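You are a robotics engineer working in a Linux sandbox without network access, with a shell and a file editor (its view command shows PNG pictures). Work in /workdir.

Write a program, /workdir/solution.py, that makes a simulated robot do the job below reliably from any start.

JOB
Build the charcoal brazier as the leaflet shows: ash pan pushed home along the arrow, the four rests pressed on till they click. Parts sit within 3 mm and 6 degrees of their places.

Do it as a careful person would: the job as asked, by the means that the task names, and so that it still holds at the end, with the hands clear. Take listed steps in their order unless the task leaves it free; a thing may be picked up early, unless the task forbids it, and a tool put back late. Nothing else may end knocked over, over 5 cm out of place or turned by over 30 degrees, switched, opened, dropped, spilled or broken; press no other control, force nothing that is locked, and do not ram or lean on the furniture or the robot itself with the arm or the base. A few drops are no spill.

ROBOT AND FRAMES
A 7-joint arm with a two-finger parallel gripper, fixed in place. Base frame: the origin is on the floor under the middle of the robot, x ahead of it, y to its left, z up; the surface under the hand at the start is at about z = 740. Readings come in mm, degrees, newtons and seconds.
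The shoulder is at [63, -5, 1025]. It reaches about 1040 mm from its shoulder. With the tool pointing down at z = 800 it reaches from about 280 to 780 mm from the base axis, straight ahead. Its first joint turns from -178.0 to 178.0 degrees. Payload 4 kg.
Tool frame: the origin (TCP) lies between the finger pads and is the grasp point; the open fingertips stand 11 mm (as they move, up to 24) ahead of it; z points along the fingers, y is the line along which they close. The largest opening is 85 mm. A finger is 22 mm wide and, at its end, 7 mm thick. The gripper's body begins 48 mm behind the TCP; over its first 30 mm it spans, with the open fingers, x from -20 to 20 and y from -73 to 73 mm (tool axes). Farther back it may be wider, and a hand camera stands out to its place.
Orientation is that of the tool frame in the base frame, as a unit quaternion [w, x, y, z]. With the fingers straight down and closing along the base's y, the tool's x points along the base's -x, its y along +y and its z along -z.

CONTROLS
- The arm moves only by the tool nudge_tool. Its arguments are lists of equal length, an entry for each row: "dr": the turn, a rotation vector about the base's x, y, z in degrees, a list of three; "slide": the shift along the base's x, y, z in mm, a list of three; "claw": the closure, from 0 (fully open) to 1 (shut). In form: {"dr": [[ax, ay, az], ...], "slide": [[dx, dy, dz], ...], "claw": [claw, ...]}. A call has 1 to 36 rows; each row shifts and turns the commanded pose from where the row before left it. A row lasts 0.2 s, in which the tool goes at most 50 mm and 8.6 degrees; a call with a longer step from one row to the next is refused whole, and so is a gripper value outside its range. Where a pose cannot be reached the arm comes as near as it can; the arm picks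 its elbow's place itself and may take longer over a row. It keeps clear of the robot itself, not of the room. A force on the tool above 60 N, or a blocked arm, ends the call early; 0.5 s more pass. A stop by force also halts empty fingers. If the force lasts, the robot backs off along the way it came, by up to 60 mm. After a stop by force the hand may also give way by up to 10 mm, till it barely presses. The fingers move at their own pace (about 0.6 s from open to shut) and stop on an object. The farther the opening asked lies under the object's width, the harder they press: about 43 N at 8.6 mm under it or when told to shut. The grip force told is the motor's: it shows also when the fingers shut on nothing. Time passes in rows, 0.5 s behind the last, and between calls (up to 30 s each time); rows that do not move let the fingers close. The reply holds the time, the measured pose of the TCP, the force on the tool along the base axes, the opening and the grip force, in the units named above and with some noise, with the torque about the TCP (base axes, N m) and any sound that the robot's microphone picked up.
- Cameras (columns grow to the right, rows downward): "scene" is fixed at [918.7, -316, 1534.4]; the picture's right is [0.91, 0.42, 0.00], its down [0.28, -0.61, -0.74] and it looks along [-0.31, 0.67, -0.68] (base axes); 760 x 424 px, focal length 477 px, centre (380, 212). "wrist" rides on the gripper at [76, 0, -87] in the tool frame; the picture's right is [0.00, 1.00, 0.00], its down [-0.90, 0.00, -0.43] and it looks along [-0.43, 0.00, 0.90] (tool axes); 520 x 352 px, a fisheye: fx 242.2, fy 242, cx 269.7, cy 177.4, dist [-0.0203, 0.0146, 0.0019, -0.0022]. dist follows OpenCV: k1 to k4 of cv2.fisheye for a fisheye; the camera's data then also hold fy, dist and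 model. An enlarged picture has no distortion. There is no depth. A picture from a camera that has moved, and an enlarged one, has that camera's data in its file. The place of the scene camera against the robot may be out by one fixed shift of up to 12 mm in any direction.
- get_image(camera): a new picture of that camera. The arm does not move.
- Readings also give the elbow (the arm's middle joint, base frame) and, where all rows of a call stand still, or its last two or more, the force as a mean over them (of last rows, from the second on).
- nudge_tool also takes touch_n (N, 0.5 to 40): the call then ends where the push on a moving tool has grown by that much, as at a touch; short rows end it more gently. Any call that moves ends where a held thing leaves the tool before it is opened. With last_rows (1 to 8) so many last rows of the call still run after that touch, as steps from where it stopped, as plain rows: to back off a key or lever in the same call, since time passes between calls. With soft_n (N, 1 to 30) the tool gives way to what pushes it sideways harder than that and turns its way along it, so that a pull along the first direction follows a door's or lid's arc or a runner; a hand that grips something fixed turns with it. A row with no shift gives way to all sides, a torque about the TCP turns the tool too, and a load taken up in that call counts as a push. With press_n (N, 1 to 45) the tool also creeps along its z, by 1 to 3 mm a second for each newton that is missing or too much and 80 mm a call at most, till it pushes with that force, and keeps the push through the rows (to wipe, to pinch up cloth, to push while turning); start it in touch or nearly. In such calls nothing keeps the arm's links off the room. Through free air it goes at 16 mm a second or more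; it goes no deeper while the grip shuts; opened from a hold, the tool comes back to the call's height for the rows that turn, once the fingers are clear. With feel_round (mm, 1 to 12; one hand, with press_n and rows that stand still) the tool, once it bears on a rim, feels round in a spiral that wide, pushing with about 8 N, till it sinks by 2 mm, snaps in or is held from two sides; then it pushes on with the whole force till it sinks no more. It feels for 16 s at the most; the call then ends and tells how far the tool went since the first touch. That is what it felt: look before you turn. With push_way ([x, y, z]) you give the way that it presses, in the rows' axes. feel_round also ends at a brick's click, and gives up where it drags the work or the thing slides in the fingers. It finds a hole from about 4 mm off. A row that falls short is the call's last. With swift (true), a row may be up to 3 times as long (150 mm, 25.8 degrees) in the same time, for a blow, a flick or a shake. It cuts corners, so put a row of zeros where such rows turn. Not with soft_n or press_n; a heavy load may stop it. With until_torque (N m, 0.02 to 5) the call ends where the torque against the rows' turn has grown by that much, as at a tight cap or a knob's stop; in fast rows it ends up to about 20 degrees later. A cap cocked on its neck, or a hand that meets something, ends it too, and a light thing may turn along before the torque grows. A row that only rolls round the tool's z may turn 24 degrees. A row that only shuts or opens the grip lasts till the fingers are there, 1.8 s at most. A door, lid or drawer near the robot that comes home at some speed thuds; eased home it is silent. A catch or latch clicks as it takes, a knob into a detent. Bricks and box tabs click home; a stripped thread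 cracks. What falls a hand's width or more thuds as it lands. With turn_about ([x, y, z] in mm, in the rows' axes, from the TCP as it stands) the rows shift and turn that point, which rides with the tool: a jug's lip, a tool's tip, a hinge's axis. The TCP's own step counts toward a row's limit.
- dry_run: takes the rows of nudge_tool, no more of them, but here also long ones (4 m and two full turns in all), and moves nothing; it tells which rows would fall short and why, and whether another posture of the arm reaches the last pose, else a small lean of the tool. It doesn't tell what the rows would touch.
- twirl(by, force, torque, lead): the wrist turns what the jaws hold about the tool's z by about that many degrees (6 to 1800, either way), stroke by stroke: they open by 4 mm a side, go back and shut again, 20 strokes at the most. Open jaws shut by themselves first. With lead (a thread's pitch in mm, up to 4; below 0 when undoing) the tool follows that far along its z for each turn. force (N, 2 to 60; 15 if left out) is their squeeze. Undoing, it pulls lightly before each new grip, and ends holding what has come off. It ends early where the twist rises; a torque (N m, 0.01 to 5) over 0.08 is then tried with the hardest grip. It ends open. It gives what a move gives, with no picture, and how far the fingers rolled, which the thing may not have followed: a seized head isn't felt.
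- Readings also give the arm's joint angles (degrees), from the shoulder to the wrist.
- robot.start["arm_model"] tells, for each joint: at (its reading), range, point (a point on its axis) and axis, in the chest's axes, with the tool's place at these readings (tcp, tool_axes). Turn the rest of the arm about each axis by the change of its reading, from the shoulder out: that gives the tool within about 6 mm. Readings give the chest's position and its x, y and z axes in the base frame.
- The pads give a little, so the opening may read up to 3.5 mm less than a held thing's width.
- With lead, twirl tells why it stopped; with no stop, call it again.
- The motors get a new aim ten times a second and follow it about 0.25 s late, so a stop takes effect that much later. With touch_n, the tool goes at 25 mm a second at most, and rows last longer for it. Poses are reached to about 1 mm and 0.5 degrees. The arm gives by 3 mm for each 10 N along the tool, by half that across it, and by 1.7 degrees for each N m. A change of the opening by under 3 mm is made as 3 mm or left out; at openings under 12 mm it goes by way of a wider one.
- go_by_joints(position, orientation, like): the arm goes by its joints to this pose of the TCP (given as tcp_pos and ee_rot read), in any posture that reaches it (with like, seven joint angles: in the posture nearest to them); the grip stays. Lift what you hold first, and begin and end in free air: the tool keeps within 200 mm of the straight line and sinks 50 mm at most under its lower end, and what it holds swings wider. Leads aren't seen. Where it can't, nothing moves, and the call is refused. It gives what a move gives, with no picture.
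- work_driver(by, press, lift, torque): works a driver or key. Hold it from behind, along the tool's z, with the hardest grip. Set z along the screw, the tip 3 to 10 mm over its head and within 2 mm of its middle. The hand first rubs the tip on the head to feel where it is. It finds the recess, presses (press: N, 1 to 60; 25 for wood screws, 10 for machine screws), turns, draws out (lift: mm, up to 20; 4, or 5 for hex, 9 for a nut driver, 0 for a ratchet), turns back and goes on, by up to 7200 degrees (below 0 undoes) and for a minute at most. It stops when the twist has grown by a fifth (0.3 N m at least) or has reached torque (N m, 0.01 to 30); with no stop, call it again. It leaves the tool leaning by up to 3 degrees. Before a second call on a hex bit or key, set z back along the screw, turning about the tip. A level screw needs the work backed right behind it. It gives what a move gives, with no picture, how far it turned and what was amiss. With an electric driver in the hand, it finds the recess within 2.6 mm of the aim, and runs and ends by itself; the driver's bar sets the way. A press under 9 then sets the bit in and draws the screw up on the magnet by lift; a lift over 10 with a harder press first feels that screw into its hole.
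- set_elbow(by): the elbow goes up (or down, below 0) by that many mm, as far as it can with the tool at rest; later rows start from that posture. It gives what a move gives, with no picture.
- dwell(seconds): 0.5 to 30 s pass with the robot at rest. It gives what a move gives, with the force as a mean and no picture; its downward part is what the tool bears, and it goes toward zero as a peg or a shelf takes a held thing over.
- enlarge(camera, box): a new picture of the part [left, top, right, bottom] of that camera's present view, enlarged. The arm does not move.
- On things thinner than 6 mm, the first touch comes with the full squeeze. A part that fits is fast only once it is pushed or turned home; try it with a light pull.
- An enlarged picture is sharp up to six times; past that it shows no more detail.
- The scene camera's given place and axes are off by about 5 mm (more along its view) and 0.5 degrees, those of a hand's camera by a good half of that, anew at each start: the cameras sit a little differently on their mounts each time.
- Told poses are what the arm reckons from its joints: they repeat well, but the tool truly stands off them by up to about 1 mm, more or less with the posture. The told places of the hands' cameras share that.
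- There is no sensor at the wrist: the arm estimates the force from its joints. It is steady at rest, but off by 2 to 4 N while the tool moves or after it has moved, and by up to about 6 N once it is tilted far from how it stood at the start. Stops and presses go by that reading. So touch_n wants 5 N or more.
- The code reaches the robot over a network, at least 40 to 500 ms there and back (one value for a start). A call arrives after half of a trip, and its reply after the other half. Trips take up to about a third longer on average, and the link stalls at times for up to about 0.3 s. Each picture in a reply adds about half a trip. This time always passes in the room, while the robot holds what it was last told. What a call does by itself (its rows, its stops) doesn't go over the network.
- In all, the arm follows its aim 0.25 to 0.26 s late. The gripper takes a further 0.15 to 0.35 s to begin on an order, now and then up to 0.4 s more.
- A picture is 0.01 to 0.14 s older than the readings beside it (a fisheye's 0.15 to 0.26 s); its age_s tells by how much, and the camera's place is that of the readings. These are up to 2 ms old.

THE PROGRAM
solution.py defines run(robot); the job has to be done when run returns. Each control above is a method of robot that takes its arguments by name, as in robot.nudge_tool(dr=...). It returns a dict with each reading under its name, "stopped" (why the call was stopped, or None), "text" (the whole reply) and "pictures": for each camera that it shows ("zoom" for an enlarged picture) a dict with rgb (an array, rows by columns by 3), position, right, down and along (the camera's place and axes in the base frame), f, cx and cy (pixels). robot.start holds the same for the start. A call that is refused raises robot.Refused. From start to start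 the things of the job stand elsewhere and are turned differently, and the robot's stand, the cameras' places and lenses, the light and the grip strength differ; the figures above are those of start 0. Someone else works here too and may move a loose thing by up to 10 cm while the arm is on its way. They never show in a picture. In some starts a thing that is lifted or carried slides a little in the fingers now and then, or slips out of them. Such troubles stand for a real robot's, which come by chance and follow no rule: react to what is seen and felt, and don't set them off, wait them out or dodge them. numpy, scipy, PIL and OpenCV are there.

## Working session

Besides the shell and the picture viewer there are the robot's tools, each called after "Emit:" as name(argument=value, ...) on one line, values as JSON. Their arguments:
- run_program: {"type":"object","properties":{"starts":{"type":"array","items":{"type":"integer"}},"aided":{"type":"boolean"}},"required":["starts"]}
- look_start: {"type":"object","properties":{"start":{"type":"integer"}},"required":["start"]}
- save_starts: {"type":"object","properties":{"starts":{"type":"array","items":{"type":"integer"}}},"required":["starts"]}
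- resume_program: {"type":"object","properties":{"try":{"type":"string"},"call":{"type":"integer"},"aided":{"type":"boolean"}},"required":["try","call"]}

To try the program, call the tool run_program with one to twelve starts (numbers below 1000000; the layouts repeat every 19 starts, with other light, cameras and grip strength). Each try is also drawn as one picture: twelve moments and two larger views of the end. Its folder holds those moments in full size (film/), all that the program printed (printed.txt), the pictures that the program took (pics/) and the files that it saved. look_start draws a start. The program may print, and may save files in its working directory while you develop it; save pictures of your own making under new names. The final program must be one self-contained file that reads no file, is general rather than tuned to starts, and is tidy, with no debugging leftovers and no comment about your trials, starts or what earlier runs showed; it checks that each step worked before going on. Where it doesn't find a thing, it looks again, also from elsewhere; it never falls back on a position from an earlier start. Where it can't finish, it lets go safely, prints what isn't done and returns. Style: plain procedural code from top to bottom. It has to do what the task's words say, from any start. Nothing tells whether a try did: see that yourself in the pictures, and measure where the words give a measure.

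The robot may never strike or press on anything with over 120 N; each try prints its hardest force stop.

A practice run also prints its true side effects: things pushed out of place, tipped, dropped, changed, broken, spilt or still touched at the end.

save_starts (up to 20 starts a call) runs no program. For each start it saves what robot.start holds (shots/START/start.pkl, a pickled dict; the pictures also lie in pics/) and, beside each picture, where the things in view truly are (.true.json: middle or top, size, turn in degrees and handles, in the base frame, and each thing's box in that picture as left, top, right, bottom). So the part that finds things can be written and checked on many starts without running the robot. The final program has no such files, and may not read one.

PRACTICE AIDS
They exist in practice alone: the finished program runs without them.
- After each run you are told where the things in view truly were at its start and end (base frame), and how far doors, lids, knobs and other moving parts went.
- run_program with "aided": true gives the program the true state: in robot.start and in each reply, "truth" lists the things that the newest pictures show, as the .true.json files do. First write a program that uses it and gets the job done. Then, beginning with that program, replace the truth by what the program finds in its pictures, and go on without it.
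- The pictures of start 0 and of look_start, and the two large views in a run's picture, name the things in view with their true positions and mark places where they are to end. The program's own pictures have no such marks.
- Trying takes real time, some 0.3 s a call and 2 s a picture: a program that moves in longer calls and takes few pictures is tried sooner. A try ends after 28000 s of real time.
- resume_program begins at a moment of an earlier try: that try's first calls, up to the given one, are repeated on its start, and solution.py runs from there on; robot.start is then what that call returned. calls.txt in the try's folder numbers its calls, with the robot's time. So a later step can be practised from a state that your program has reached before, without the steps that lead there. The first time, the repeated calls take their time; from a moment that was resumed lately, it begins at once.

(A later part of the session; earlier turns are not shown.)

```bash
cd /workdir; cat dev/p3_*.py
```

```text
# ---------------------------------------------------------------- pictures

def mount_of(shot, tool):
    """The camera's pose in the tool's axes, as it is told."""
    u, _, v = np.linalg.svd(np.column_stack([shot["right"], shot["down"], shot["along"]]))
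    return inv(tool) @ from_axes(shot["position"], *(u @ v).T)


def fisheye(points, tool):
    """Where points lie in the hand camera's own picture."""
    q = put(inv(tool @ S.mount), points)
    r = np.hypot(q[:, 0], q[:, 1]) + 1e-9
    a = np.minimum(np.arctan2(r, q[:, 2]), 1.5)
    a = a * np.polyval([*S.lens["dist"][::-1], 1], a * a)
    return q[:, :2] * (a / r)[:, None] * (S.lens["f"], S.lens["fy"]) + (S.lens["cx"], S.lens["cy"])


def picture(points):
    """An enlarged picture of the hand camera that takes in the points as far as it can."""
    note(S.robot.dwell(seconds=0.5))
    uv = fisheye(points, S.tool)
    first = np.array([60, 0])
    last = np.array(S.lens["rgb"].shape[1::-1]) - first
    low = np.clip(np.minimum(uv.min(0) - 8, uv.mean(0) - 100), first, last - 200)
    high = np.clip(uv.max(0) + 8, low + 200, last)
    return view_of(S.robot.enlarge(camera="wrist", box=[int(v) for v in (*low, *high)])["pictures"]["zoom"])


def view_of(shot):
    rgb = shot["rgb"].astype(np.float32)
    view = SimpleNamespace(tool=S.tool, f=shot["f"], centre=np.array([shot["cx"], shot["cy"]]),
                           size=np.array(rgb.shape[1::-1]), hand=finger_shape(round(S.gap)),
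                           tone=cv2.GaussianBlur(16 * np.sqrt(rgb + 4), (0, 0), 0.6), colours=colours(rgb))
    covered = np.zeros(rgb.shape[:2], np.uint8)
    for corners in view.hand.hulls:
        uv, depth = project(view, put(S.tool, corners))
        cv2.fillConvexPoly(covered, cv2.convexHull(uv[depth > 1].astype(np.int32)), 1)
    view.free = 1 - cv2.dilate(covered, np.ones((9, 9))).astype(np.float32)
    return view


def colours(rgb):
    """How well each pixel fits each colour, from -1 to 1. Brightness is judged against the table's wood."""
    r, g, b = np.moveaxis(cv2.GaussianBlur(rgb, (0, 0), 0.7), 2, 0)
    warmth, hue = (r - b) / (r + 20), (g - b) / np.maximum(r - b, 10)
    wooden = ramp(warmth, 0.28, 0.4) * ramp(hue, 0.15, 0.3)
    table = wooden > 0.9
    light = (r + g) / (np.median((r + g)[table]) if table.sum() > 2000 else 380)
    fits = {"wood": wooden * ramp(light, 0.5, 0.75), "dark": ramp(light, 0.7, 0.5),
            "pale": ramp(warmth, 0.25, 0.12) * ramp(light, 0.55, 0.75),
            "red": ramp(warmth, 0.3, 0.42) * ramp(hue, 0.36, 0.22),
            "yellow": 0.5 + ramp(warmth, 0.15, 0.35) * (ramp(hue, 0.25, 0.85) - 0.5)}
    return {name: (2 * share - 1).astype(np.float32) for name, share in fits.items()}


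def camera(view):
    return view.tool @ S.mount


def project(view, points):
    q = put(inv(camera(view)), points)
    return q[..., :2] / np.maximum(q[..., 2:], 1) * view.f + view.centre, q[..., 2]


def sample(image, uv):
    uv = uv.astype(np.float32)
    return cv2.remap(image, uv[..., 0], uv[..., 1], cv2.INTER_LINEAR)


# ---------------------------------------------------------------- finding a thing on the table

def top_view(views, centre, half):
    """A part of the table as seen from straight above.

    Its layer(z, what) maps, at the height z, a colour or the strength of edges that run at some angle.
    """
    low, high = np.subtract(centre, half), np.add(centre, half)
    x, y = np.meshgrid(np.arange(low[0], high[0], GRID), np.arange(low[1], high[1], GRID))

    @lru_cache(12)
    def level(z):
        points = np.dstack([x, y, 0 * x + TABLE + z])
        sums, total = 0, 1e-6
        for view in views:
            uv, depth = project(view, points)
            eye = camera(view)[:3, 3]
            seen = cv2.erode(sample(view.free, uv) * (depth > 1), np.ones((3, 3))) > 0.99
            weight = (seen * ((eye[2] - TABLE) ** 2 / ((points - eye) ** 2).sum(2)) ** 3).astype(np.float32)
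            tone = sample(cv2.GaussianBlur(view.tone, (0, 0), 0.3 * GRID * view.f / (eye[2] - TABLE)), uv)
            gx, gy = cv2.Sobel(tone, -1, 1, 0, ksize=1), cv2.Sobel(tone, -1, 0, 1, ksize=1)
            xx, yy, xy = (cv2.GaussianBlur((a * b).sum(2), (0, 0), 0.6) for a, b in ((gx, gx), (gy, gy), (gx, gy)))
            layers = [(yy - xx) / (xx + yy + 900), -2 * xy / (xx + yy + 900)]
            sums = sums + weight * np.array(layers + [sample(image, uv) for image in view.colours.values()])
            total = total + weight
        return dict(zip(["cos", "sin", *views[0].colours], sums / (total + 0.003)))

    @lru_cache(48)
    def layer(z, what):
        if isinstance(what, str):
            return level(z)[what]
        cos, sin = heading(2 * what)[:2].astype(np.float32)
        return level(z)["cos"] * cos + level(z)["sin"] * sin

    return SimpleNamespace(layer=layer, low=low, size=x.shape)


def search(kind, m, top):
    """The poses on the table at which a shape matches a top view, the best first, each with its score."""
    level = (abs(m.ways[:, 2]) < 0.1) & (m.radii == 0) & ~hidden(m.points, (0, 0, 500), m, np.eye(4))
    keep = np.flatnonzero(level)[::max(1, level.sum() // 110)]
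    marks = [(p, bearing(way), 1 / len(keep)) for p, way in zip(m.points[keep], m.ways[keep])]
    marks += [(p, colour, weight / len(points)) for colour, weight, points in m.paints for p in points]
    radius = max(np.hypot(*p[:2]) for p, _, _ in marks)
    pad = int(radius / GRID) + 2
    rows, columns = top.size
    best = np.full((rows - 2 * pad, columns - 2 * pad), -9, np.float32)
    yaws = np.zeros_like(best)
    for yaw in np.linspace(0, PERIOD[kind], int(np.radians(PERIOD[kind]) * radius / 9) + 1, endpoint=False):
        score = np.zeros_like(best)
        cells = pad + np.rint(put(flat(0, 0, 0, yaw), [p for p, _, _ in marks]) / GRID).astype(int)
        for (p, what, weight), (u, v, _) in zip(marks, cells):
            image = top.layer(6 * round(p[2] / 6), what if isinstance(what, str) else 15 * round((what + yaw) / 15) % 180)
            cv2.scaleAdd(image[v:v + len(best), u:u + best.shape[1]], weight, score, score)
        yaws[score > best] = yaw
        best = np.maximum(best, score)
    peaks = np.argwhere(best == cv2.dilate(best, np.ones((9, 9))))
    peaks = sorted(peaks, key=lambda cell: -best[tuple(cell)])[:30]
    return [(float(best[v, u]), flat(*(top.low + GRID * (pad + np.array([u, v]))), TABLE, yaws[v, u])) for v, u in peaks]


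# ---------------------------------------------------------------- fitting a shape's edges to pictures

def edge_profiles(m, T, view, blinds, width):
    """For each visible edge point: its place, how its picture shifts as it moves, and the edges across it."""
    eye = camera(view)[:3, 3]
    ways = m.ways @ T[:3, :3].T
    points = put(T, m.points)
    points += m.radii[:, None] * unit(np.cross(ways, points - eye))
    uv, depth = project(view, points)
    keep = (depth > 15) & (uv > 4).all(1) & (uv < view.size - 5).all(1)
    keep &= np.linalg.norm(np.cross(ways, unit(points - eye)), axis=1) > 0.15
    for other, B in [(m, T), (view.hand, view.tool), *blinds]:
        keep[keep] = ~hidden(points[keep], eye, other, B)
    points, ways, uv = points[keep], ways[keep], uv[keep]
    offsets = np.arange(-width - 1, width + 1.1, 0.5)
    if not keep.any():
        return points, points, np.zeros((0, len(offsets) - 4))
    tangent = unit(project(view, points + 0.1 * ways)[0] - uv)
    normal = tangent[:, ::-1] * (-1, 1)
    pull = np.column_stack([((project(view, points + 0.1 * d)[0] - uv) * normal).sum(1) * 10 for d in np.eye(3)])
    across = uv[:, None] + offsets[:, None] * normal[:, None]
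    tone = sum(cv2.remap(view.tone, *np.moveaxis(across + k * tangent[:, None], 2, 0).astype(np.float32),
                         cv2.INTER_LINEAR, borderMode=cv2.BORDER_REPLICATE) for k in (-1.5, 0, 1.5)) / 3
    return points, pull, np.linalg.norm(tone[:, 3:-1] - tone[:, 1:-3], axis=2)


def levers(points, pull, A):
    """How far edge points shift in their picture for shifts along, and turns about, the axes of A."""
    return np.hstack([pull @ A[:3, :3], np.radians(np.cross(points - A[:3, 3], pull) @ A[:3, :3])])


def best_overlay(J, profiles, spread):
    """The change of pose that lays most edge points on edges, by a narrowing random search."""
    random = np.random.default_rng(0)
    strength = (profiles / (profiles + 15)).astype(np.float32)
    strength -= cv2.blur(strength, (15, 1))
    count, middle = len(J), (profiles.shape[1] - 1) / 2
    mean, cover = np.zeros(len(spread)), np.diag(spread ** 2)
    for blur in (3, 2.5, 2, 1.5, 1, 1, 0.7):
        tries = random.multivariate_normal(mean, cover, 1200)
        cells = np.clip(np.rint(2 * tries @ J.T + middle), 0, 2 * middle).astype(int)
        score = cv2.GaussianBlur(strength, (13, 1), blur)[np.arange(count), cells].mean(1)
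        elite = tries[np.argsort(-score + 0.002 * ((tries / spread) ** 2).sum(1))[:30]]
        mean, cover = elite[:8].mean(0), 1.5 * np.cov(elite.T) + np.diag((0.01 * spread) ** 2)
    return mean


def nearest_edges(profiles):
    """Offset of the sharpest edge near the middle of each profile, and how much it counts."""
    offsets = (np.arange(profiles.shape[1]) - (profiles.shape[1] - 1) / 2) / 2
    a, b, c = profiles[:, :-2], profiles[:, 1:-1], profiles[:, 2:]
    peak = (b > a) & (b >= c) & (b > 3.5)
    k = np.argmax(peak * np.minimum(b, 30) * np.exp(-0.25 * offsets[1:-1] ** 2), axis=1)
    a, b, c, peak = (v[np.arange(len(k)), k] for v in (a, b, c, peak))
    return offsets[k + 1] + peak * 0.25 * (a - c) / np.minimum(a - 2 * b + c, -1e-6), peak * np.minimum(b / 15, 1)


def fit(m, T, views, spread, axes=None, blinds=(), trim=None):
    """The pose near T at which a shape's edges lie on those of the pictures, and the share of them that do.

    spread tells how far the pose may be off along and about the axes of a pose (its own, if none is given).
    With a spread for trim, the camera's place on the hand is corrected too.
    """
    axes = T if axes is None else axes
    spread = np.maximum(np.r_[spread, np.zeros(6) if trim is None else trim], 1e-3)
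    total = np.zeros(12)
    scale = max(view.f / np.linalg.norm(camera(view)[:3, 3] - put(T, m.points.mean(0))) for view in views)
    for width in (int(np.clip(2.5 * scale * spread[:3].max(), 20, 60)), 3, 3, 3):
        seen = [edge_profiles(m, T, view, blinds, width) for view in views]
        J = np.vstack([np.hstack([levers(points, pull, axes), -levers(points, pull, camera(view))])
                       for view, (points, pull, _) in zip(views, seen)])
        profiles = np.vstack([profile for _, _, profile in seen])
        if len(J) < 8:
            return T, 0.0
        if width > 3:
            step = best_overlay(J[::1 + len(J) // 500], profiles[::1 + len(J) // 500], spread)
        else:
            offsets, weights = nearest_edges(profiles)
            step = np.zeros(12)
            for _ in range(5):
                trust = weights / (1 + (offsets - J @ step) ** 2 / 1.5) ** 2 * min(1, 150 / len(J))
                step = np.linalg.solve(J.T @ (J * trust[:, None]) + np.diag(spread ** -2),
                                       J.T @ (trust * offsets) - total / spread ** 2)
        total += step
        T = axes @ pose(step[:3], step[3:6]) @ inv(axes) @ T
        if trim is not None:
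            S.mount = S.mount @ pose(step[6:9], step[9:])
    return T, float(np.mean(weights * (abs(offsets - J @ step) < 1.0)))


# ---------------------------------------------------------------- finding a thing that may lie anyhow

def strange_edges(view, known):
    """Maps of a view: the distance to the nearest edge of each direction that no known thing explains,
    and the height below which the known things hide what there is."""
    eye = camera(view)[:3, 3]
    slopes = np.array([cv2.Sobel(view.tone, -1, *order) for order in ((1, 0), (0, 1))])
    gx, gy = np.take_along_axis(slopes, (slopes ** 2).sum(0).argmax(2)[None, ..., None], 3)[..., 0]
    edges = (cv2.Canny(gx.astype(np.int16), gy.astype(np.int16), 25, 55, L2gradient=True) > 0) & (view.free > 0)
    pixels = box(*(np.arange(0, n, 3) for n in view.size[::-1]), (0,))[:, 1::-1]
    rays = np.c_[(pixels - view.centre) / view.f, np.ones(len(pixels))] @ camera(view)[:3, :3].T
    ground = eye + rays * (TABLE - eye[2]) / np.minimum(rays[:, 2:], -0.1)
    covers = [cover(put(inv(B), ground), put(inv(B), eye), m.solids) for m, B in known]
    covered = np.max([np.sign(c) if m is SHAPES["leaflet"] else c for c, (m, _) in zip(covers, known)], 0)
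    floor = (TABLE + covered * (eye[2] - TABLE)).reshape(len(np.unique(pixels[:, 1])), -1)
    floor = cv2.resize(cv2.erode(floor, np.ones((2, 2))), None, fx=3, fy=3)[:view.size[1], :view.size[0]]
    floor[view.free == 0] = floor[[0, -1]] = floor[:, [0, -1]] = np.inf
    explained = np.zeros((8, *edges.shape), np.uint8)
    for m, B in known:
        u, v, slant, length, z = outline(view, m.points, m.ways, m.radii, B[None])
        for k in np.flatnonzero(z[0] > floor[v[0], u[0]] - 6):
            cv2.circle(explained[slant[0, k]], (u[0, k], v[0, k]), 3, 1, -1)
    slant = np.degrees(np.arctan2(gx, -gy))
    lines = [edges & (abs(wrap(slant - 22.5 * k, 180)) < 20) & ~explained[[k - 1, k, k - 7]].any(0) for k in range(8)]
    return np.array([cv2.distanceTransform(1 - line.astype(np.uint8), cv2.DIST_L2, 3) for line in lines]), floor


def outline(view, points, ways, radii, poses):
    """For edge points at many poses: their pixel, direction (one of eight), foreshortening and height."""
    local = (inv(camera(view)) @ poses).astype(np.float32)
    q = local[:, :3, :3] @ points.T.astype(np.float32) + local[:, :3, 3:]
    w = local[:, :3, :3] @ ways.T.astype(np.float32)
    depth = np.maximum(q[:, 2], 20)
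    x, y = q[:, 0] / depth, q[:, 1] / depth
    dx, dy = w[:, 0] - x * w[:, 2], w[:, 1] - y * w[:, 2]
    length = np.hypot(dx, dy) + 1e-6
    aside = radii.astype(np.float32) / depth / length
    u, v = (np.clip(c * view.f + middle + 0.5, 0, size - 1).astype(int)
            for c, middle, size in zip((x - dy * aside, y + dx * aside), view.centre, view.size))
    slant = np.rint(np.arctan2(dy, dx) * (8 / np.pi)).astype(int) % 8
    return u, v, slant, length, poses[:, 2, :3] @ points.T + poses[:, 2, 3:]


def likeness(m, poses, views, maps, blur, count):
    """How well a shape fits the strange edges and the colours of some views, at each of many poses."""
    keep = np.flatnonzero(~hidden(m.points, (0, 0, 500), m, np.eye(4)))
    keep = keep[::max(1, len(keep) // count)]
    score = np.zeros(len(poses))
    for view, (distance, floor) in zip(views, maps):
        u, v, slant, length, z = outline(view, m.points[keep], m.ways[keep], m.radii[keep], poses)
        near = np.maximum(0, 1 - distance[slant, v, u] / blur)
        score += ((near - 0.25) * np.minimum(length, 1) * (z > floor[v, u] - 6)).mean(1)
        for colour, weight, points in m.paints:
            if isinstance(colour, str) and weight > 0:
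                u, v, _, _, z = outline(view, points, points, np.zeros(len(points)), poses)
                score += min(weight, 0.4) / 2 * (view.colours[colour][v, u] * (z > floor[v, u] - 6)).mean(1)
    return score / len(views)


def locate(m, attitudes, p, radius, views, known, guesses):
    """The pose that best fits a shape which has fallen near p, in about one of the attitudes or at a guess.

    Many random poses are tried, and the best of them are varied in ever smaller steps.
    """
    random = np.random.default_rng(0)
    maps = [strange_edges(view, known) for view in views]
    middle, size = m.middle, np.linalg.norm(m.high - m.low)

    def scattered(poses, shift, turn):
        new, centres = poses.copy(), poses[:, :3, :3] @ middle + poses[:, :3, 3]
        turns = Rotation.from_rotvec(random.normal(size=(len(poses), 3)) * turn, degrees=True).as_matrix()
        new[:, :3, :3] = turns @ poses[:, :3, :3]
        new[:, :3, 3] = centres + random.normal(size=(len(poses), 3)) * shift - new[:, :3, :3] @ middle
        new[:, 2, 3] += np.maximum(0, TABLE - 1 - (new[:, 2, :3] @ m.bounds.T).min(1) - new[:, 2, 3] - size / 20)
        return new

    def scores(poses, blur, count):
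        return np.concatenate([likeness(m, poses[k:k + 4000], views, maps, blur, count) for k in range(0, len(poses), 4000)])

    count = int(60000 + 3000 * radius)
    poses = np.array([shifted(flat(0, 0, 0, yaw) @ A @ pose(-middle), (*p[:2], 0)) for A in attitudes for yaw in range(0, 360, 4)])
    poses = scattered(poses[random.integers(len(poses), size=count)], (radius, radius, 0), random.uniform(0, 35, (count, 1)))
    poses[:, 2, 3] = TABLE - (poses[:, 2, :3] @ m.skin[::len(m.skin) // 30 + 1].T).min(1) + 125 * random.random(count) ** 2.5
    poses = np.array([*guesses, *poses[np.argsort(-scores(poses, 5 + size / 14, 40))[:500]]])
    for step, blur, keep in zip(np.geomspace(9, 0.8, 12), np.geomspace(5 + size / 14, 2.5, 12), np.geomspace(400, 12, 12)):
        brood = scattered(np.repeat(poses, 40, 0), step * np.array([0.7, 0.7, 1.2]), step * 150 / size)
        brood[::40] = poses
        score = scores(brood, blur, 70).reshape(-1, 40)
        poses = brood[40 * np.arange(len(poses)) + score.argmax(1)][np.argsort(-score.max(1))[:int(keep)]]
    poses = np.array([fit(m, T, views, (2, 2, 2, *[250 / size] * 3), blinds=known)[0] for T in [*poses, *guesses]])
    return poses[scores(poses, 2.5, 400).argmax()]
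```

```bash
cd /workdir; cat dev/p4_*.py dev/p5_*.py
```

```text
# ---------------------------------------------------------------- what the arm can reach, and what is in its way

def polar(T):
    """Azimuth and radius round the arm's base, height, the hand's twist against the azimuth, and its lean."""
    out = T[:3, 3] - SHOULDER
    upright = T @ np.diag([1.0, -1.0, -1.0, 1.0])
    yaw = yaw_of(upright)
    lean = turn_of(flat(0, 0, 0, -yaw) @ upright)
    return np.array([bearing(out), np.hypot(*out[:2]), T[2, 3], wrap(yaw - bearing(out)), *lean[:2]])


def unpolar(v):
    p = SHOULDER + v[1] * heading(v[0])
    return flat(p[0], p[1], v[2], v[0] + v[3]) @ pose(turn=(v[4], v[5], 0)) @ np.diag([1.0, -1.0, -1.0, 1.0])


def wrist_of(T):
    return T[..., :3, 3] - WRIST * T[..., :3, 2] - SHOULDER


def stretch(T):
    """How far the wrist is from the shoulder at tool poses; infinite where the arm can't take a pose.

    Poses at which the upper arm would lean back count as such: the shoulder flips over there.
    """
    x, y, z = np.moveaxis(wrist_of(T), -1, 0)
    out, span = np.hypot(x, y), np.sqrt(x * x + y * y + z * z)
    upper, fore = (np.arctan2(z, out) + side * np.arccos(np.clip((span ** 2 + a * a - b * b) / (2 * span * a), -1, 1))
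                   for side, a, b in ((1, UPPER_ARM, FOREARM), (-1, FOREARM, UPPER_ARM)))
    straight = (x * T[..., 0, 2] + y * T[..., 1, 2]) / out * np.cos(fore) + T[..., 2, 2] * np.sin(fore)
    off_base = np.linalg.norm(T[..., :2, 3] - SHOULDER[:2], axis=-1)
    return np.where((258 < span) & (span < REACH) & (upper < 1.52) & (off_base > 225) & (straight > -0.4), span, np.inf)


def strain(tools):
    """How awkward rows of tool poses are; infinite if one is out of reach or twists the wrist too far."""
    tools = np.asarray(tools)
    twist = abs(wrap(bearing(tools[..., :3, 1]) + 90 - bearing(wrist_of(tools)))).max(-1)
    return np.maximum(0, stretch(tools).max(-1) - 680) / 20 + np.where(twist < 155, (twist / 130) ** 4, np.inf)


def others(*left_out):
    return [t for t in S.things if t is not S.held and t not in left_out]


def in_the_way(m, poses, things, margin):
    """The things that a shape comes too near at any of the poses."""
    return [t for t in things if any(touching(m, T, SHAPES[t.kind], t.pose, margin) for T in poses)]


def burden():
    """The hand and what it holds, as shapes with their poses in the tool's axes."""
    return [(hand_shape(round(S.gap)), np.eye(4))] + ([(SHAPES[S.held.kind], S.grip)] if S.held else [])


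def headroom():
    """The height at which things are carried over all else but the leaflet."""
    return max([put(t.pose, SHAPES[t.kind].bounds)[:, 2].max() for t in others() if t.kind != "leaflet"] + [TABLE + 126]) + 20


def overhead(T):
    lowest = min(put(T @ G, m.skin)[:, 2].min() for m, G in burden())
    return raised(T, max(0, headroom() - lowest))


def tucked(T):
    """The nearest pose, further in or out, that is within reach and clear of the leaflet."""
    outward = heading(bearing(T[:3, 3] - SHOULDER))
    tall = [t for t in S.things if t.kind == "leaflet"]
    for d in sorted(range(-400, 250, 8), key=abs):
        U = shifted(T, d * outward)
        if stretch(U) < np.inf and not any(in_the_way(m, [U @ G], tall, 12) for m, G in burden()):
            return U
    return T


# ---------------------------------------------------------------- moving the arm

def note(reply):
    """Takes in the readings of a reply. Tells why its call was stopped, if it was."""
    w, x, y, z = reply["ee_rot"]
    S.reply = reply
    S.tool = pose(reply["tcp_pos"], Rotation.from_quat([x, y, z, w]).as_rotvec(degrees=True))
    S.gap = reply["finger_gap"]
    S.clicked = S.clicked or "snap" in str(reply.get("heard"))
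    if S.held and S.gap < 1:
        thing, S.held = S.held, None
        thing.lost = S.tool @ S.grip
        raise Trouble(f"the {thing.kind} has left the fingers")
    if S.held and S.gap < S.width - 1.5:    # the fingers are closing further, maybe on nothing
        S.width = S.gap
        note(S.robot.dwell(seconds=0.5))
    return reply.get("stopped")


def between(A, B, t):
    T = pose(turn=t * turn_of(B @ inv(A))) @ A
    T[:3, 3] = A[:3, 3] + t * (B[:3, 3] - A[:3, 3])
    return T


def follow(path, speed=200.0, **options):
    """Moves the tool through the poses of path, easing in and out. Tells why it was stopped, if it was."""
    path = [S.tool] + list(path)
    steps = [apart(A, B) for A, B in zip(path, path[1:])]
    clock = np.r_[0, np.cumsum([max(d / speed, a / 40, 1e-6) for d, a in steps])] / ROW_TIME
    calls = int(np.ceil(clock[-1] / 29))
    span = clock[-1] / calls
    easing = [0.3, 0.65] if speed > 60 and span > 2 else []
    pace = np.array(easing + [1.0] * int(np.ceil(span - 2 * sum(easing))) + easing[::-1])
    for call in range(calls):
        last, slide, dr = S.tool, [], []
        for t in span * (call + np.cumsum(pace) / pace.sum()):
            k = min(np.searchsorted(clock, t) - 1, len(steps) - 1)
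            T = between(path[k], path[k + 1], (t - clock[k]) / (clock[k + 1] - clock[k]))
            d, w = T[:3, 3] - last[:3, 3], turn_of(T @ inv(last))
            share = 1 / max(1, np.linalg.norm(d) / 49, np.linalg.norm(w) / 8.4)
            slide.append((d * share).tolist())
            dr.append((w * share).tolist())
            last = between(last, T, share)
        stopped = note(S.robot.nudge_tool(dr=dr, slide=slide, claw=[S.claw] * len(dr), **options))
        if stopped:
            break
    return stopped


def move(path, speed=200.0):
    stopped = follow(path, speed)
    if stopped:
        raise Trouble(f"a move was stopped: {stopped}")


def way_left(T):
    """The shift that brings the held part, or else the TCP, to where it is at a pose of the tool.

    It is given in whole mm, since the arm goes by those.
    """
    point = S.grip[:3, 3] if S.held else np.zeros(3)
    return np.rint(put(T, point) - put(S.tool, point))


def aim(T):
    """Takes out what is left of the way to a pose."""
    if apart(S.tool, T)[1] > 0.7:
        move([T], 60)
    if way_left(T).any():
        move([shifted(S.tool, way_left(T))], 60)
    if np.linalg.norm(way_left(T)) > 3 or apart(S.tool, T)[1] > 2:
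        raise Trouble("a pose was not reached")


def rise():
    """Goes straight up till the hand and what it holds are above the things on the table."""
    height = overhead(S.tool)[2, 3] - S.tool[2, 3]
    if height > 3:
        move([tucked(raised(S.tool, h)) for h in np.linspace(0, height, int(height / 25) + 2)[1:]], 150)


def travel(goal):
    """Takes the hand up, round the arm's base and down to a pose."""
    rise()
    top = overhead(goal)
    a, b = polar(S.tool), polar(top)
    wrist = S.reply["joint angles"][6]
    a[3] = wrist + wrap(a[3] - wrist)
    count = int(abs((b - a) / (5, 40, 40, 10, 10, 10)).max()) + 2
    move([tucked(overhead(unpolar(a + (b - a) * t))) for t in np.linspace(0, 1, count)[1:]], 230)
    height = top[2, 3] - goal[2, 3]
    if height > 3 or apart(S.tool, goal)[0] > 6:
        move([tucked(raised(goal, h)) for h in np.linspace(height, 0, int(height / 25) + 2)[1:-1]] + [goal], 120)


def straighten():
    """Brings the elbow back into line when it has swung aside, so that the first joint doesn't run into its end."""
    az = bearing(wrist_of(S.tool))
    if abs(S.reply["joint angles"][0] - az) > 45:
        twist = np.clip(polar(S.tool)[3], -140, 140)
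        travel(tool_at(SHOULDER + 440 * heading(az) + (0, 0, 40), az + twist))
        note(S.robot.go_by_joints(position=S.reply["tcp_pos"], orientation=S.reply["ee_rot"], like=[az, 12, 0, 88, 0, 80, twist]))


def feel(goal, force=13.0, speed=25.0):
    """Shifts straight to a pose unless something is met, and tells how far short of it the tool has ended."""
    way = way_left(goal)
    end = shifted(S.tool, way)
    follow([end], speed, touch_n=force)
    return float((end[:3, 3] - S.tool[:3, 3]) @ unit(way))


def press(force, **options):
    still = [[0, 0, 0]] * 10
    note(S.robot.nudge_tool(dr=still, slide=still, claw=[S.claw] * 10, press_n=force, push_way=[0, 0, -1], **options))


def jaws(gap):
    S.claw = float(np.clip(1 - gap / 85, 0, 1))
    note(S.robot.nudge_tool(dr=[[0, 0, 0]], slide=[[0, 0, 0]], claw=[S.claw]))


def lift_off():
    """Takes the shut fingers up from what they pressed on. The arm stops once when it feels that thing leave."""
    up = raised(S.tool, 40)
    if follow([up], 20):
        move([up], 60)


# ---------------------------------------------------------------- knowing where the things are
# A thing is "fixed", "racked" (a panel in the rack), "loose" (level on the table), "astray" (lying anyhow) or "built".
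# While it has to be looked for again, its "lost" is the pose near which it should be.

def add_thing(kind, T, state):
    S.things.append(Thing(kind=kind, pose=T, state=state, site=None, stuck=False, lost=None, upset=False,
                          tries=0, searches=0))
    return S.things[-1]


def blinds(*left_out):
    held = [(SHAPES[S.held.kind], S.tool @ S.grip)] if S.held else []
    return held + [(SHAPES[t.kind], t.pose) for t in others(*left_out)]


def built():
    return [t for t in S.things if t.state == "built"]


def brazier():
    """The frame and all that is built on it, as one shape."""
    m = shape()
    add_shape(m, SHAPES["frame"], np.eye(4))
    for part in built():
        add_shape(m, SHAPES[part.kind], part.site)
    m.paints = [] if len(built()) > 4 else SHAPES["frame"].paints
    return m


def share_in_view(points, tool, covers):
    """The share of the points that the camera sees from a tool pose, past some shapes."""
    uv, eye = fisheye(points, tool), put(tool, S.mount[:3, 3])
    seen = (uv > (60, 0)).all(1) & (uv < np.array(S.lens["rgb"].shape[1::-1]) - (60, 0)).all(1)
    for m, T in [(finger_shape(round(S.gap)), tool), *covers]:
        seen[seen] = ~hidden(points[seen], eye, m, T)
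    return seen.mean()


def look_from_above(p, radius, height, twist=None, aside=(0, 0, 0)):
    """A picture of the table round p, from over it or over a point aside of it, with the fingers out of the way."""
    az = bearing(p - SHOULDER)
    twist = np.clip(S.reply["joint angles"][6], -110, 110) if twist is None else twist
    for back in [*sorted(range(-200, 700, 20), key=abs), 0]:
        d = aside - back * heading(az)
        slant = np.degrees(np.arctan2(np.linalg.norm(d), height)) * unit(np.cross((0, 0, 1), d))
        T = pose(turn=slant) @ tool_at((0, 0, 0), az + twist, 10)
        T = shifted(T, (*p[:2], TABLE + height) + d - put(T, S.mount[:3, 3]))
        if stretch(T) < REACH - 10:
            break
    travel(tucked(overhead(T)))
    return picture(np.vstack([circle((*p[:2], z), radius) for z in (TABLE, max(TABLE, p[2]) + 60)]))


def survey(twist, shift=0):
    """Pictures of all of the table that the arm can reach."""
    azimuths = sorted(np.arange(-48, 81, 32) + shift, reverse=bool(polar(S.tool)[0] > 16))
    return [look_from_above(SHOULDER + 590 * heading(az), 380, 500, twist) for az in azimuths]


def find(kind, views, top, known, m=None, guess=None):
    """Where a kind of thing shows best in a top view, apart from the known things, and the share of its edges that do.

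    The share is 0 if the thing doesn't show.
    """
    m = m or SHAPES[kind]
    covers = [(SHAPES[t.kind], t.pose) for t in known]
    results, scores = [(0, 0, None)], []
    for score, T in search(kind, m, top):
        if len(scores) >= 4 or score < max([LEAST_SCORE[kind]] + [best - 0.3 for best in scores]):
            break
        if any(hidden(put(T, [(0, 0, -1)]), put(T, (0, 0, 2000)), SHAPES[t.kind], t.pose)[0] for t in known if t.state != "astray"):
            continue
        scores.append(score)
        starts = [T @ flat(0, 0, 0, a) for a in (range(0, 360, 20) if kind == "toppled rest" else (0,))]
        starts += [guess] if guess is not None and np.linalg.norm((T - guess)[:2, 3]) < 8 else []
        for start in starts:
            turn = {"rest": 0, "toppled rest": 9}.get(kind, 3)
            T, share = fit(m, start, views, (2.5, 2.5, 0, 0, 0, turn), blinds=covers)
            results.append((score + 2 * share, share, T))
    _, share, T = max(results, key=lambda result: result[0])
    return T, share * (share > LEAST_SHARE[kind])


def calibrate(frame_pose):
    """Finds how the camera really sits on the hand, from three looks at the frame. Gives the frame's pose."""
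    side = np.sign(S.reply["joint angles"][6]) or 1
    views = [look_from_above(frame_pose[:3, 3], 140, height, twist * side)
             for twist, height in ((115, 300), (0, 350), (-115, 300))]
    m = SHAPES["frame"]
    for _, T in search("frame", m, top_view(views, frame_pose[:2, 3], 270))[:2]:
        S.mount = mount_of(S.lens, S.home)
        T, _ = fit(m, T, views, (3, 3, 0, 0, 0, 2), trim=(3.5, 3.5, 3.5, 0.3, 0.3, 0.3))
        T, share = fit(m, T, views, (1, 1, 0, 0, 0, 0.5), trim=(1, 1, 1, 0.2, 0.2, 0.2))
        if share > 0.55:
            return T
    S.mount = mount_of(S.lens, S.home)
    raise Trouble("the looks at the frame don't agree")


def add_rack(T, views):
    """Adds the rack and its four panels, of which the reddest is the front."""
    S.rack = add_thing("rack", T, "fixed")
    redness = []
    for slot in SLOTS:
        points = put(T @ slot, box(range(-60, 61, 10), (0,), (70, 82)))
        redness.append(sum(sample(view.colours["red"] + 1, project(view, points[None])[0]).sum() for view in views))
    for k, slot in enumerate(SLOTS):
        add_thing("front" if k == np.argmax(redness) else "wall", T @ slot, "racked").site = slot


def take_stock():
    """Looks over the table till the frame and all the other things are found."""
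    side = np.sign(S.reply["joint angles"][6]) or 1
    missing = ["bowl", "griddle", "pan", "rack", "grate", "rest", "rest", "rest", "rest", "leaflet"]
    for twist, shift in ((90 * side, 0), (-90 * side, 16), (0, -16)):
        straighten()
        views = survey(twist, shift)
        if not S.frame:
            T, share = find("frame", views, top_view(views, *WHOLE_TABLE), [])
            try:
                S.frame = share and add_thing("frame", calibrate(T), "loose")
            except Trouble:
                continue
        top = top_view(views, *WHOLE_TABLE)
        for kind in missing[:] if S.frame else []:
            T, share = find(kind, views, top, S.things, rack_shape(True) if kind == "rack" else None)
            if share:
                missing.remove(kind)
                add_rack(T, views) if kind == "rack" else add_thing(kind, T, "fixed" if kind == "leaflet" else "loose")
        if S.frame and set(missing) <= {"leaflet"}:
            S.table = ConvexHull(np.vstack([footprint(t.kind, t.pose) for t in S.things])).equations
            return
    raise Trouble("not found: " + ", ".join(missing if S.frame else ["frame"]))


def footprint(kind, T):
    skin = SHAPES[kind].skin
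    return put(T, skin[skin[:, 2] < 1])[:, :2]


def set_pose(thing, T):
    """Notes a thing's pose; the parts on the frame and the panels in the rack go with it."""
    change, thing.pose = T @ inv(thing.pose), T
    for t in S.things:
        if (thing is S.frame and t.state in ("built", "astray")) or (thing is S.rack and t.state == "racked"):
            t.pose = change @ t.pose


def whole(thing):
    """A thing's shape, and the things that it is made of."""
    return (brazier(), [thing, *built()]) if thing is S.frame else (SHAPES[thing.kind], [thing])


def confirm(thing, *views):
    """Corrects a thing's pose by pictures. Tells whether it is still about there."""
    thing = S.rack if thing.state == "racked" else thing
    m, members = whole(thing)
    spread = (2, 2, 2, 2, 2, 2) if thing.state == "astray" else (3, 3, 0, 0, 0, 2 * bool(PERIOD[thing.kind]))
    T, share = fit(m, thing.pose, views, spread, blinds=blinds(*members))
    if share > LEAST_SHARE[thing.kind] + 0.1:
        set_pose(thing, T)
    return share > LEAST_SHARE[thing.kind] + 0.1


def spot(thing, views, area):
    """Searches pictures for a thing on the table; a rest that was upset may have toppled. Tells whether it was found."""
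    m, members = whole(thing)
    top = top_view(views, *area)
    forms = {kind: SHAPES[kind] for kind in RESTS} if thing.kind in RESTS and thing.upset else {thing.kind: m}
    results = [(*find(kind, views, top, others(*members), m, thing.pose), kind) for kind, m in forms.items()]
    T, share, kind = max(results, key=lambda result: result[1])
    if share:
        thing.kind, thing.state = kind, "loose"
        set_pose(thing, flat(*T[:3, 3], yaw_of(thing.pose) + wrap(yaw_of(T) - yaw_of(thing.pose), PERIOD[kind] or 1e-6)))
    return share > 0


def surroundings(thing, radius):
    return thing.pose[:2, 3], radius + 40 + np.linalg.norm(SHAPES[thing.kind].bounds[:, :2], axis=1).max()


def seek(thing):
    """Looks for a thing that is not where it was: near there from two sides, then all over the table."""
    for twist in (None, -100 * (np.sign(S.reply["joint angles"][6]) or 1)):
        if spot(thing, [look_from_above(thing.pose[:3, 3], 240, 420, twist)], surroundings(thing, 170)):
            return
    if not spot(thing, survey(90, 8), WHOLE_TABLE):
        raise Trouble(f"the {thing.kind} is not to be found")


def review(p, *needed):
    """Looks at the table round p, and brings what is known of the loose things there up to date."""
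    view = look_from_above(p, 230, 380)
    lost = []
    for t in others():
        if t.state == "loose" and np.linalg.norm((t.pose[:3, 3] - p)[:2]) < 260:
            shown = share_in_view(put(t.pose, SHAPES[t.kind].points[::5]), S.tool, blinds(*whole(t)[1]))
            if (shown > 0.75 or t in needed) and not confirm(t, view):
                lost.append(t)
    for t in lost:
        if not spot(t, [view], surroundings(t, 130)):
            seek(t)


def look_round(p, radius, height, first):
    """Three pictures of the table round p from different sides."""
    az = bearing(p - SHOULDER) + first
    return [look_from_above(p, radius, height, aside=140 * heading(az + a)) for a in (0, 120, 240)]


def find_fallen(thing):
    """Looks for a part that may have fallen, first from afar and then from close by, and notes how it lies."""
    kind = "rest" if thing.kind in RESTS else thing.kind
    m = FACES.get(kind) or SHAPES[kind]
    attitudes = [np.eye(4)] + [ON_ITS_FACE] * (kind in ("rest", *FACES)) + [ON_ITS_SIDE] * (kind in FACES)
    guesses = [thing.pose, thing.lost] + [S.frame.pose @ site for name, site in STEPS if name == kind]
    if kind in FACES:
        guesses += [S.rack.pose @ slot @ flat(x, 0, 0) for slot in SLOTS for x in range(-48, 49, 16)]
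    thing.searches += 1
    p = put(thing.lost, m.middle)
    views = look_round(np.r_[p[:2], TABLE], 230, 380, 60 + 40 * thing.searches)
    if np.linalg.norm((p - S.frame.pose[:3, 3])[:2]) < 260 and not confirm(S.frame, *views):
        spot(S.frame, views, surroundings(S.frame, 100))
    for t in others(thing):
        t.upset = t.upset or np.linalg.norm((p - t.pose[:3, 3])[:2]) < 200
    T = locate(m, attitudes, p, 55 if thing.searches % 2 else 100, views, blinds(thing), guesses)
    thing.kind, thing.pose, was = kind, T, thing.pose
    close = look_round(put(T, m.middle), 25 + m.high[0] * 1.3, 280, 40 * thing.searches)
    T = locate(m, attitudes, put(T, m.middle), 10, close + views * (kind != "rest"), blinds(thing), [T, *guesses])
    T, share = fit(m, T, close, (1, 1, 1, 1, 1, 1), blinds=blinds(thing))
    thing.pose, thing.upset = was, True
    if share > 0.5:
        settle(thing, T)
        review(put(T, m.middle))
    elif kind in FACES:
        raise Trouble(f"the {kind} is not to be found")
    else:
        thing.pose = flat(*p[:2], TABLE, yaw_of(thing.lost))
        seek(thing)
    thing.lost, thing.searches = None, 0


def settle(thing, T):
    """Notes a fallen part's pose; of those that look the same, the one that stands most upright."""
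    if thing.kind in FACES:
        T = T @ UPSIDE_DOWN if thing.kind == "wall" and T[2, 2] < 0 else T
        T = T @ flat(0, 0, 0, 180) if T[2, 1] < 0 else T
        if thing.state == "racked" and np.linalg.norm((T - thing.pose)[:3, 3]) < 4 and tilt_of(T) < 5:
            return
    elif thing.kind == "rest" and tilt_of(T) > 40:
        thing.kind, T = "toppled rest", T @ flat(0, 0, 0, bearing(-T[2, :2])) @ inv(ON_ITS_SIDE)
    air = put(T, SHAPES[thing.kind].skin)[:, 2].min() - TABLE
    T = raised(T, -air) if air < 4 else T
    level = thing.kind not in FACES and air < 4 and tilt_of(T) < (12 if thing.kind in RESTS else 3)
    thing.pose, thing.state = (laid_flat(thing.kind, T), "loose") if level else (T, "astray")


def laid_flat(kind, T):
    """The pose in which a part would lie on the table, straight below a pose."""
    attitude = ON_ITS_FACE if kind in FACES else np.eye(4)
    low = flat(0, 0, TABLE, yaw_of(T @ inv(attitude))) @ attitude
    return shifted(low, (put(T, SHAPES[kind].middle) - put(low, SHAPES[kind].middle)) * (1, 1, 0))
```

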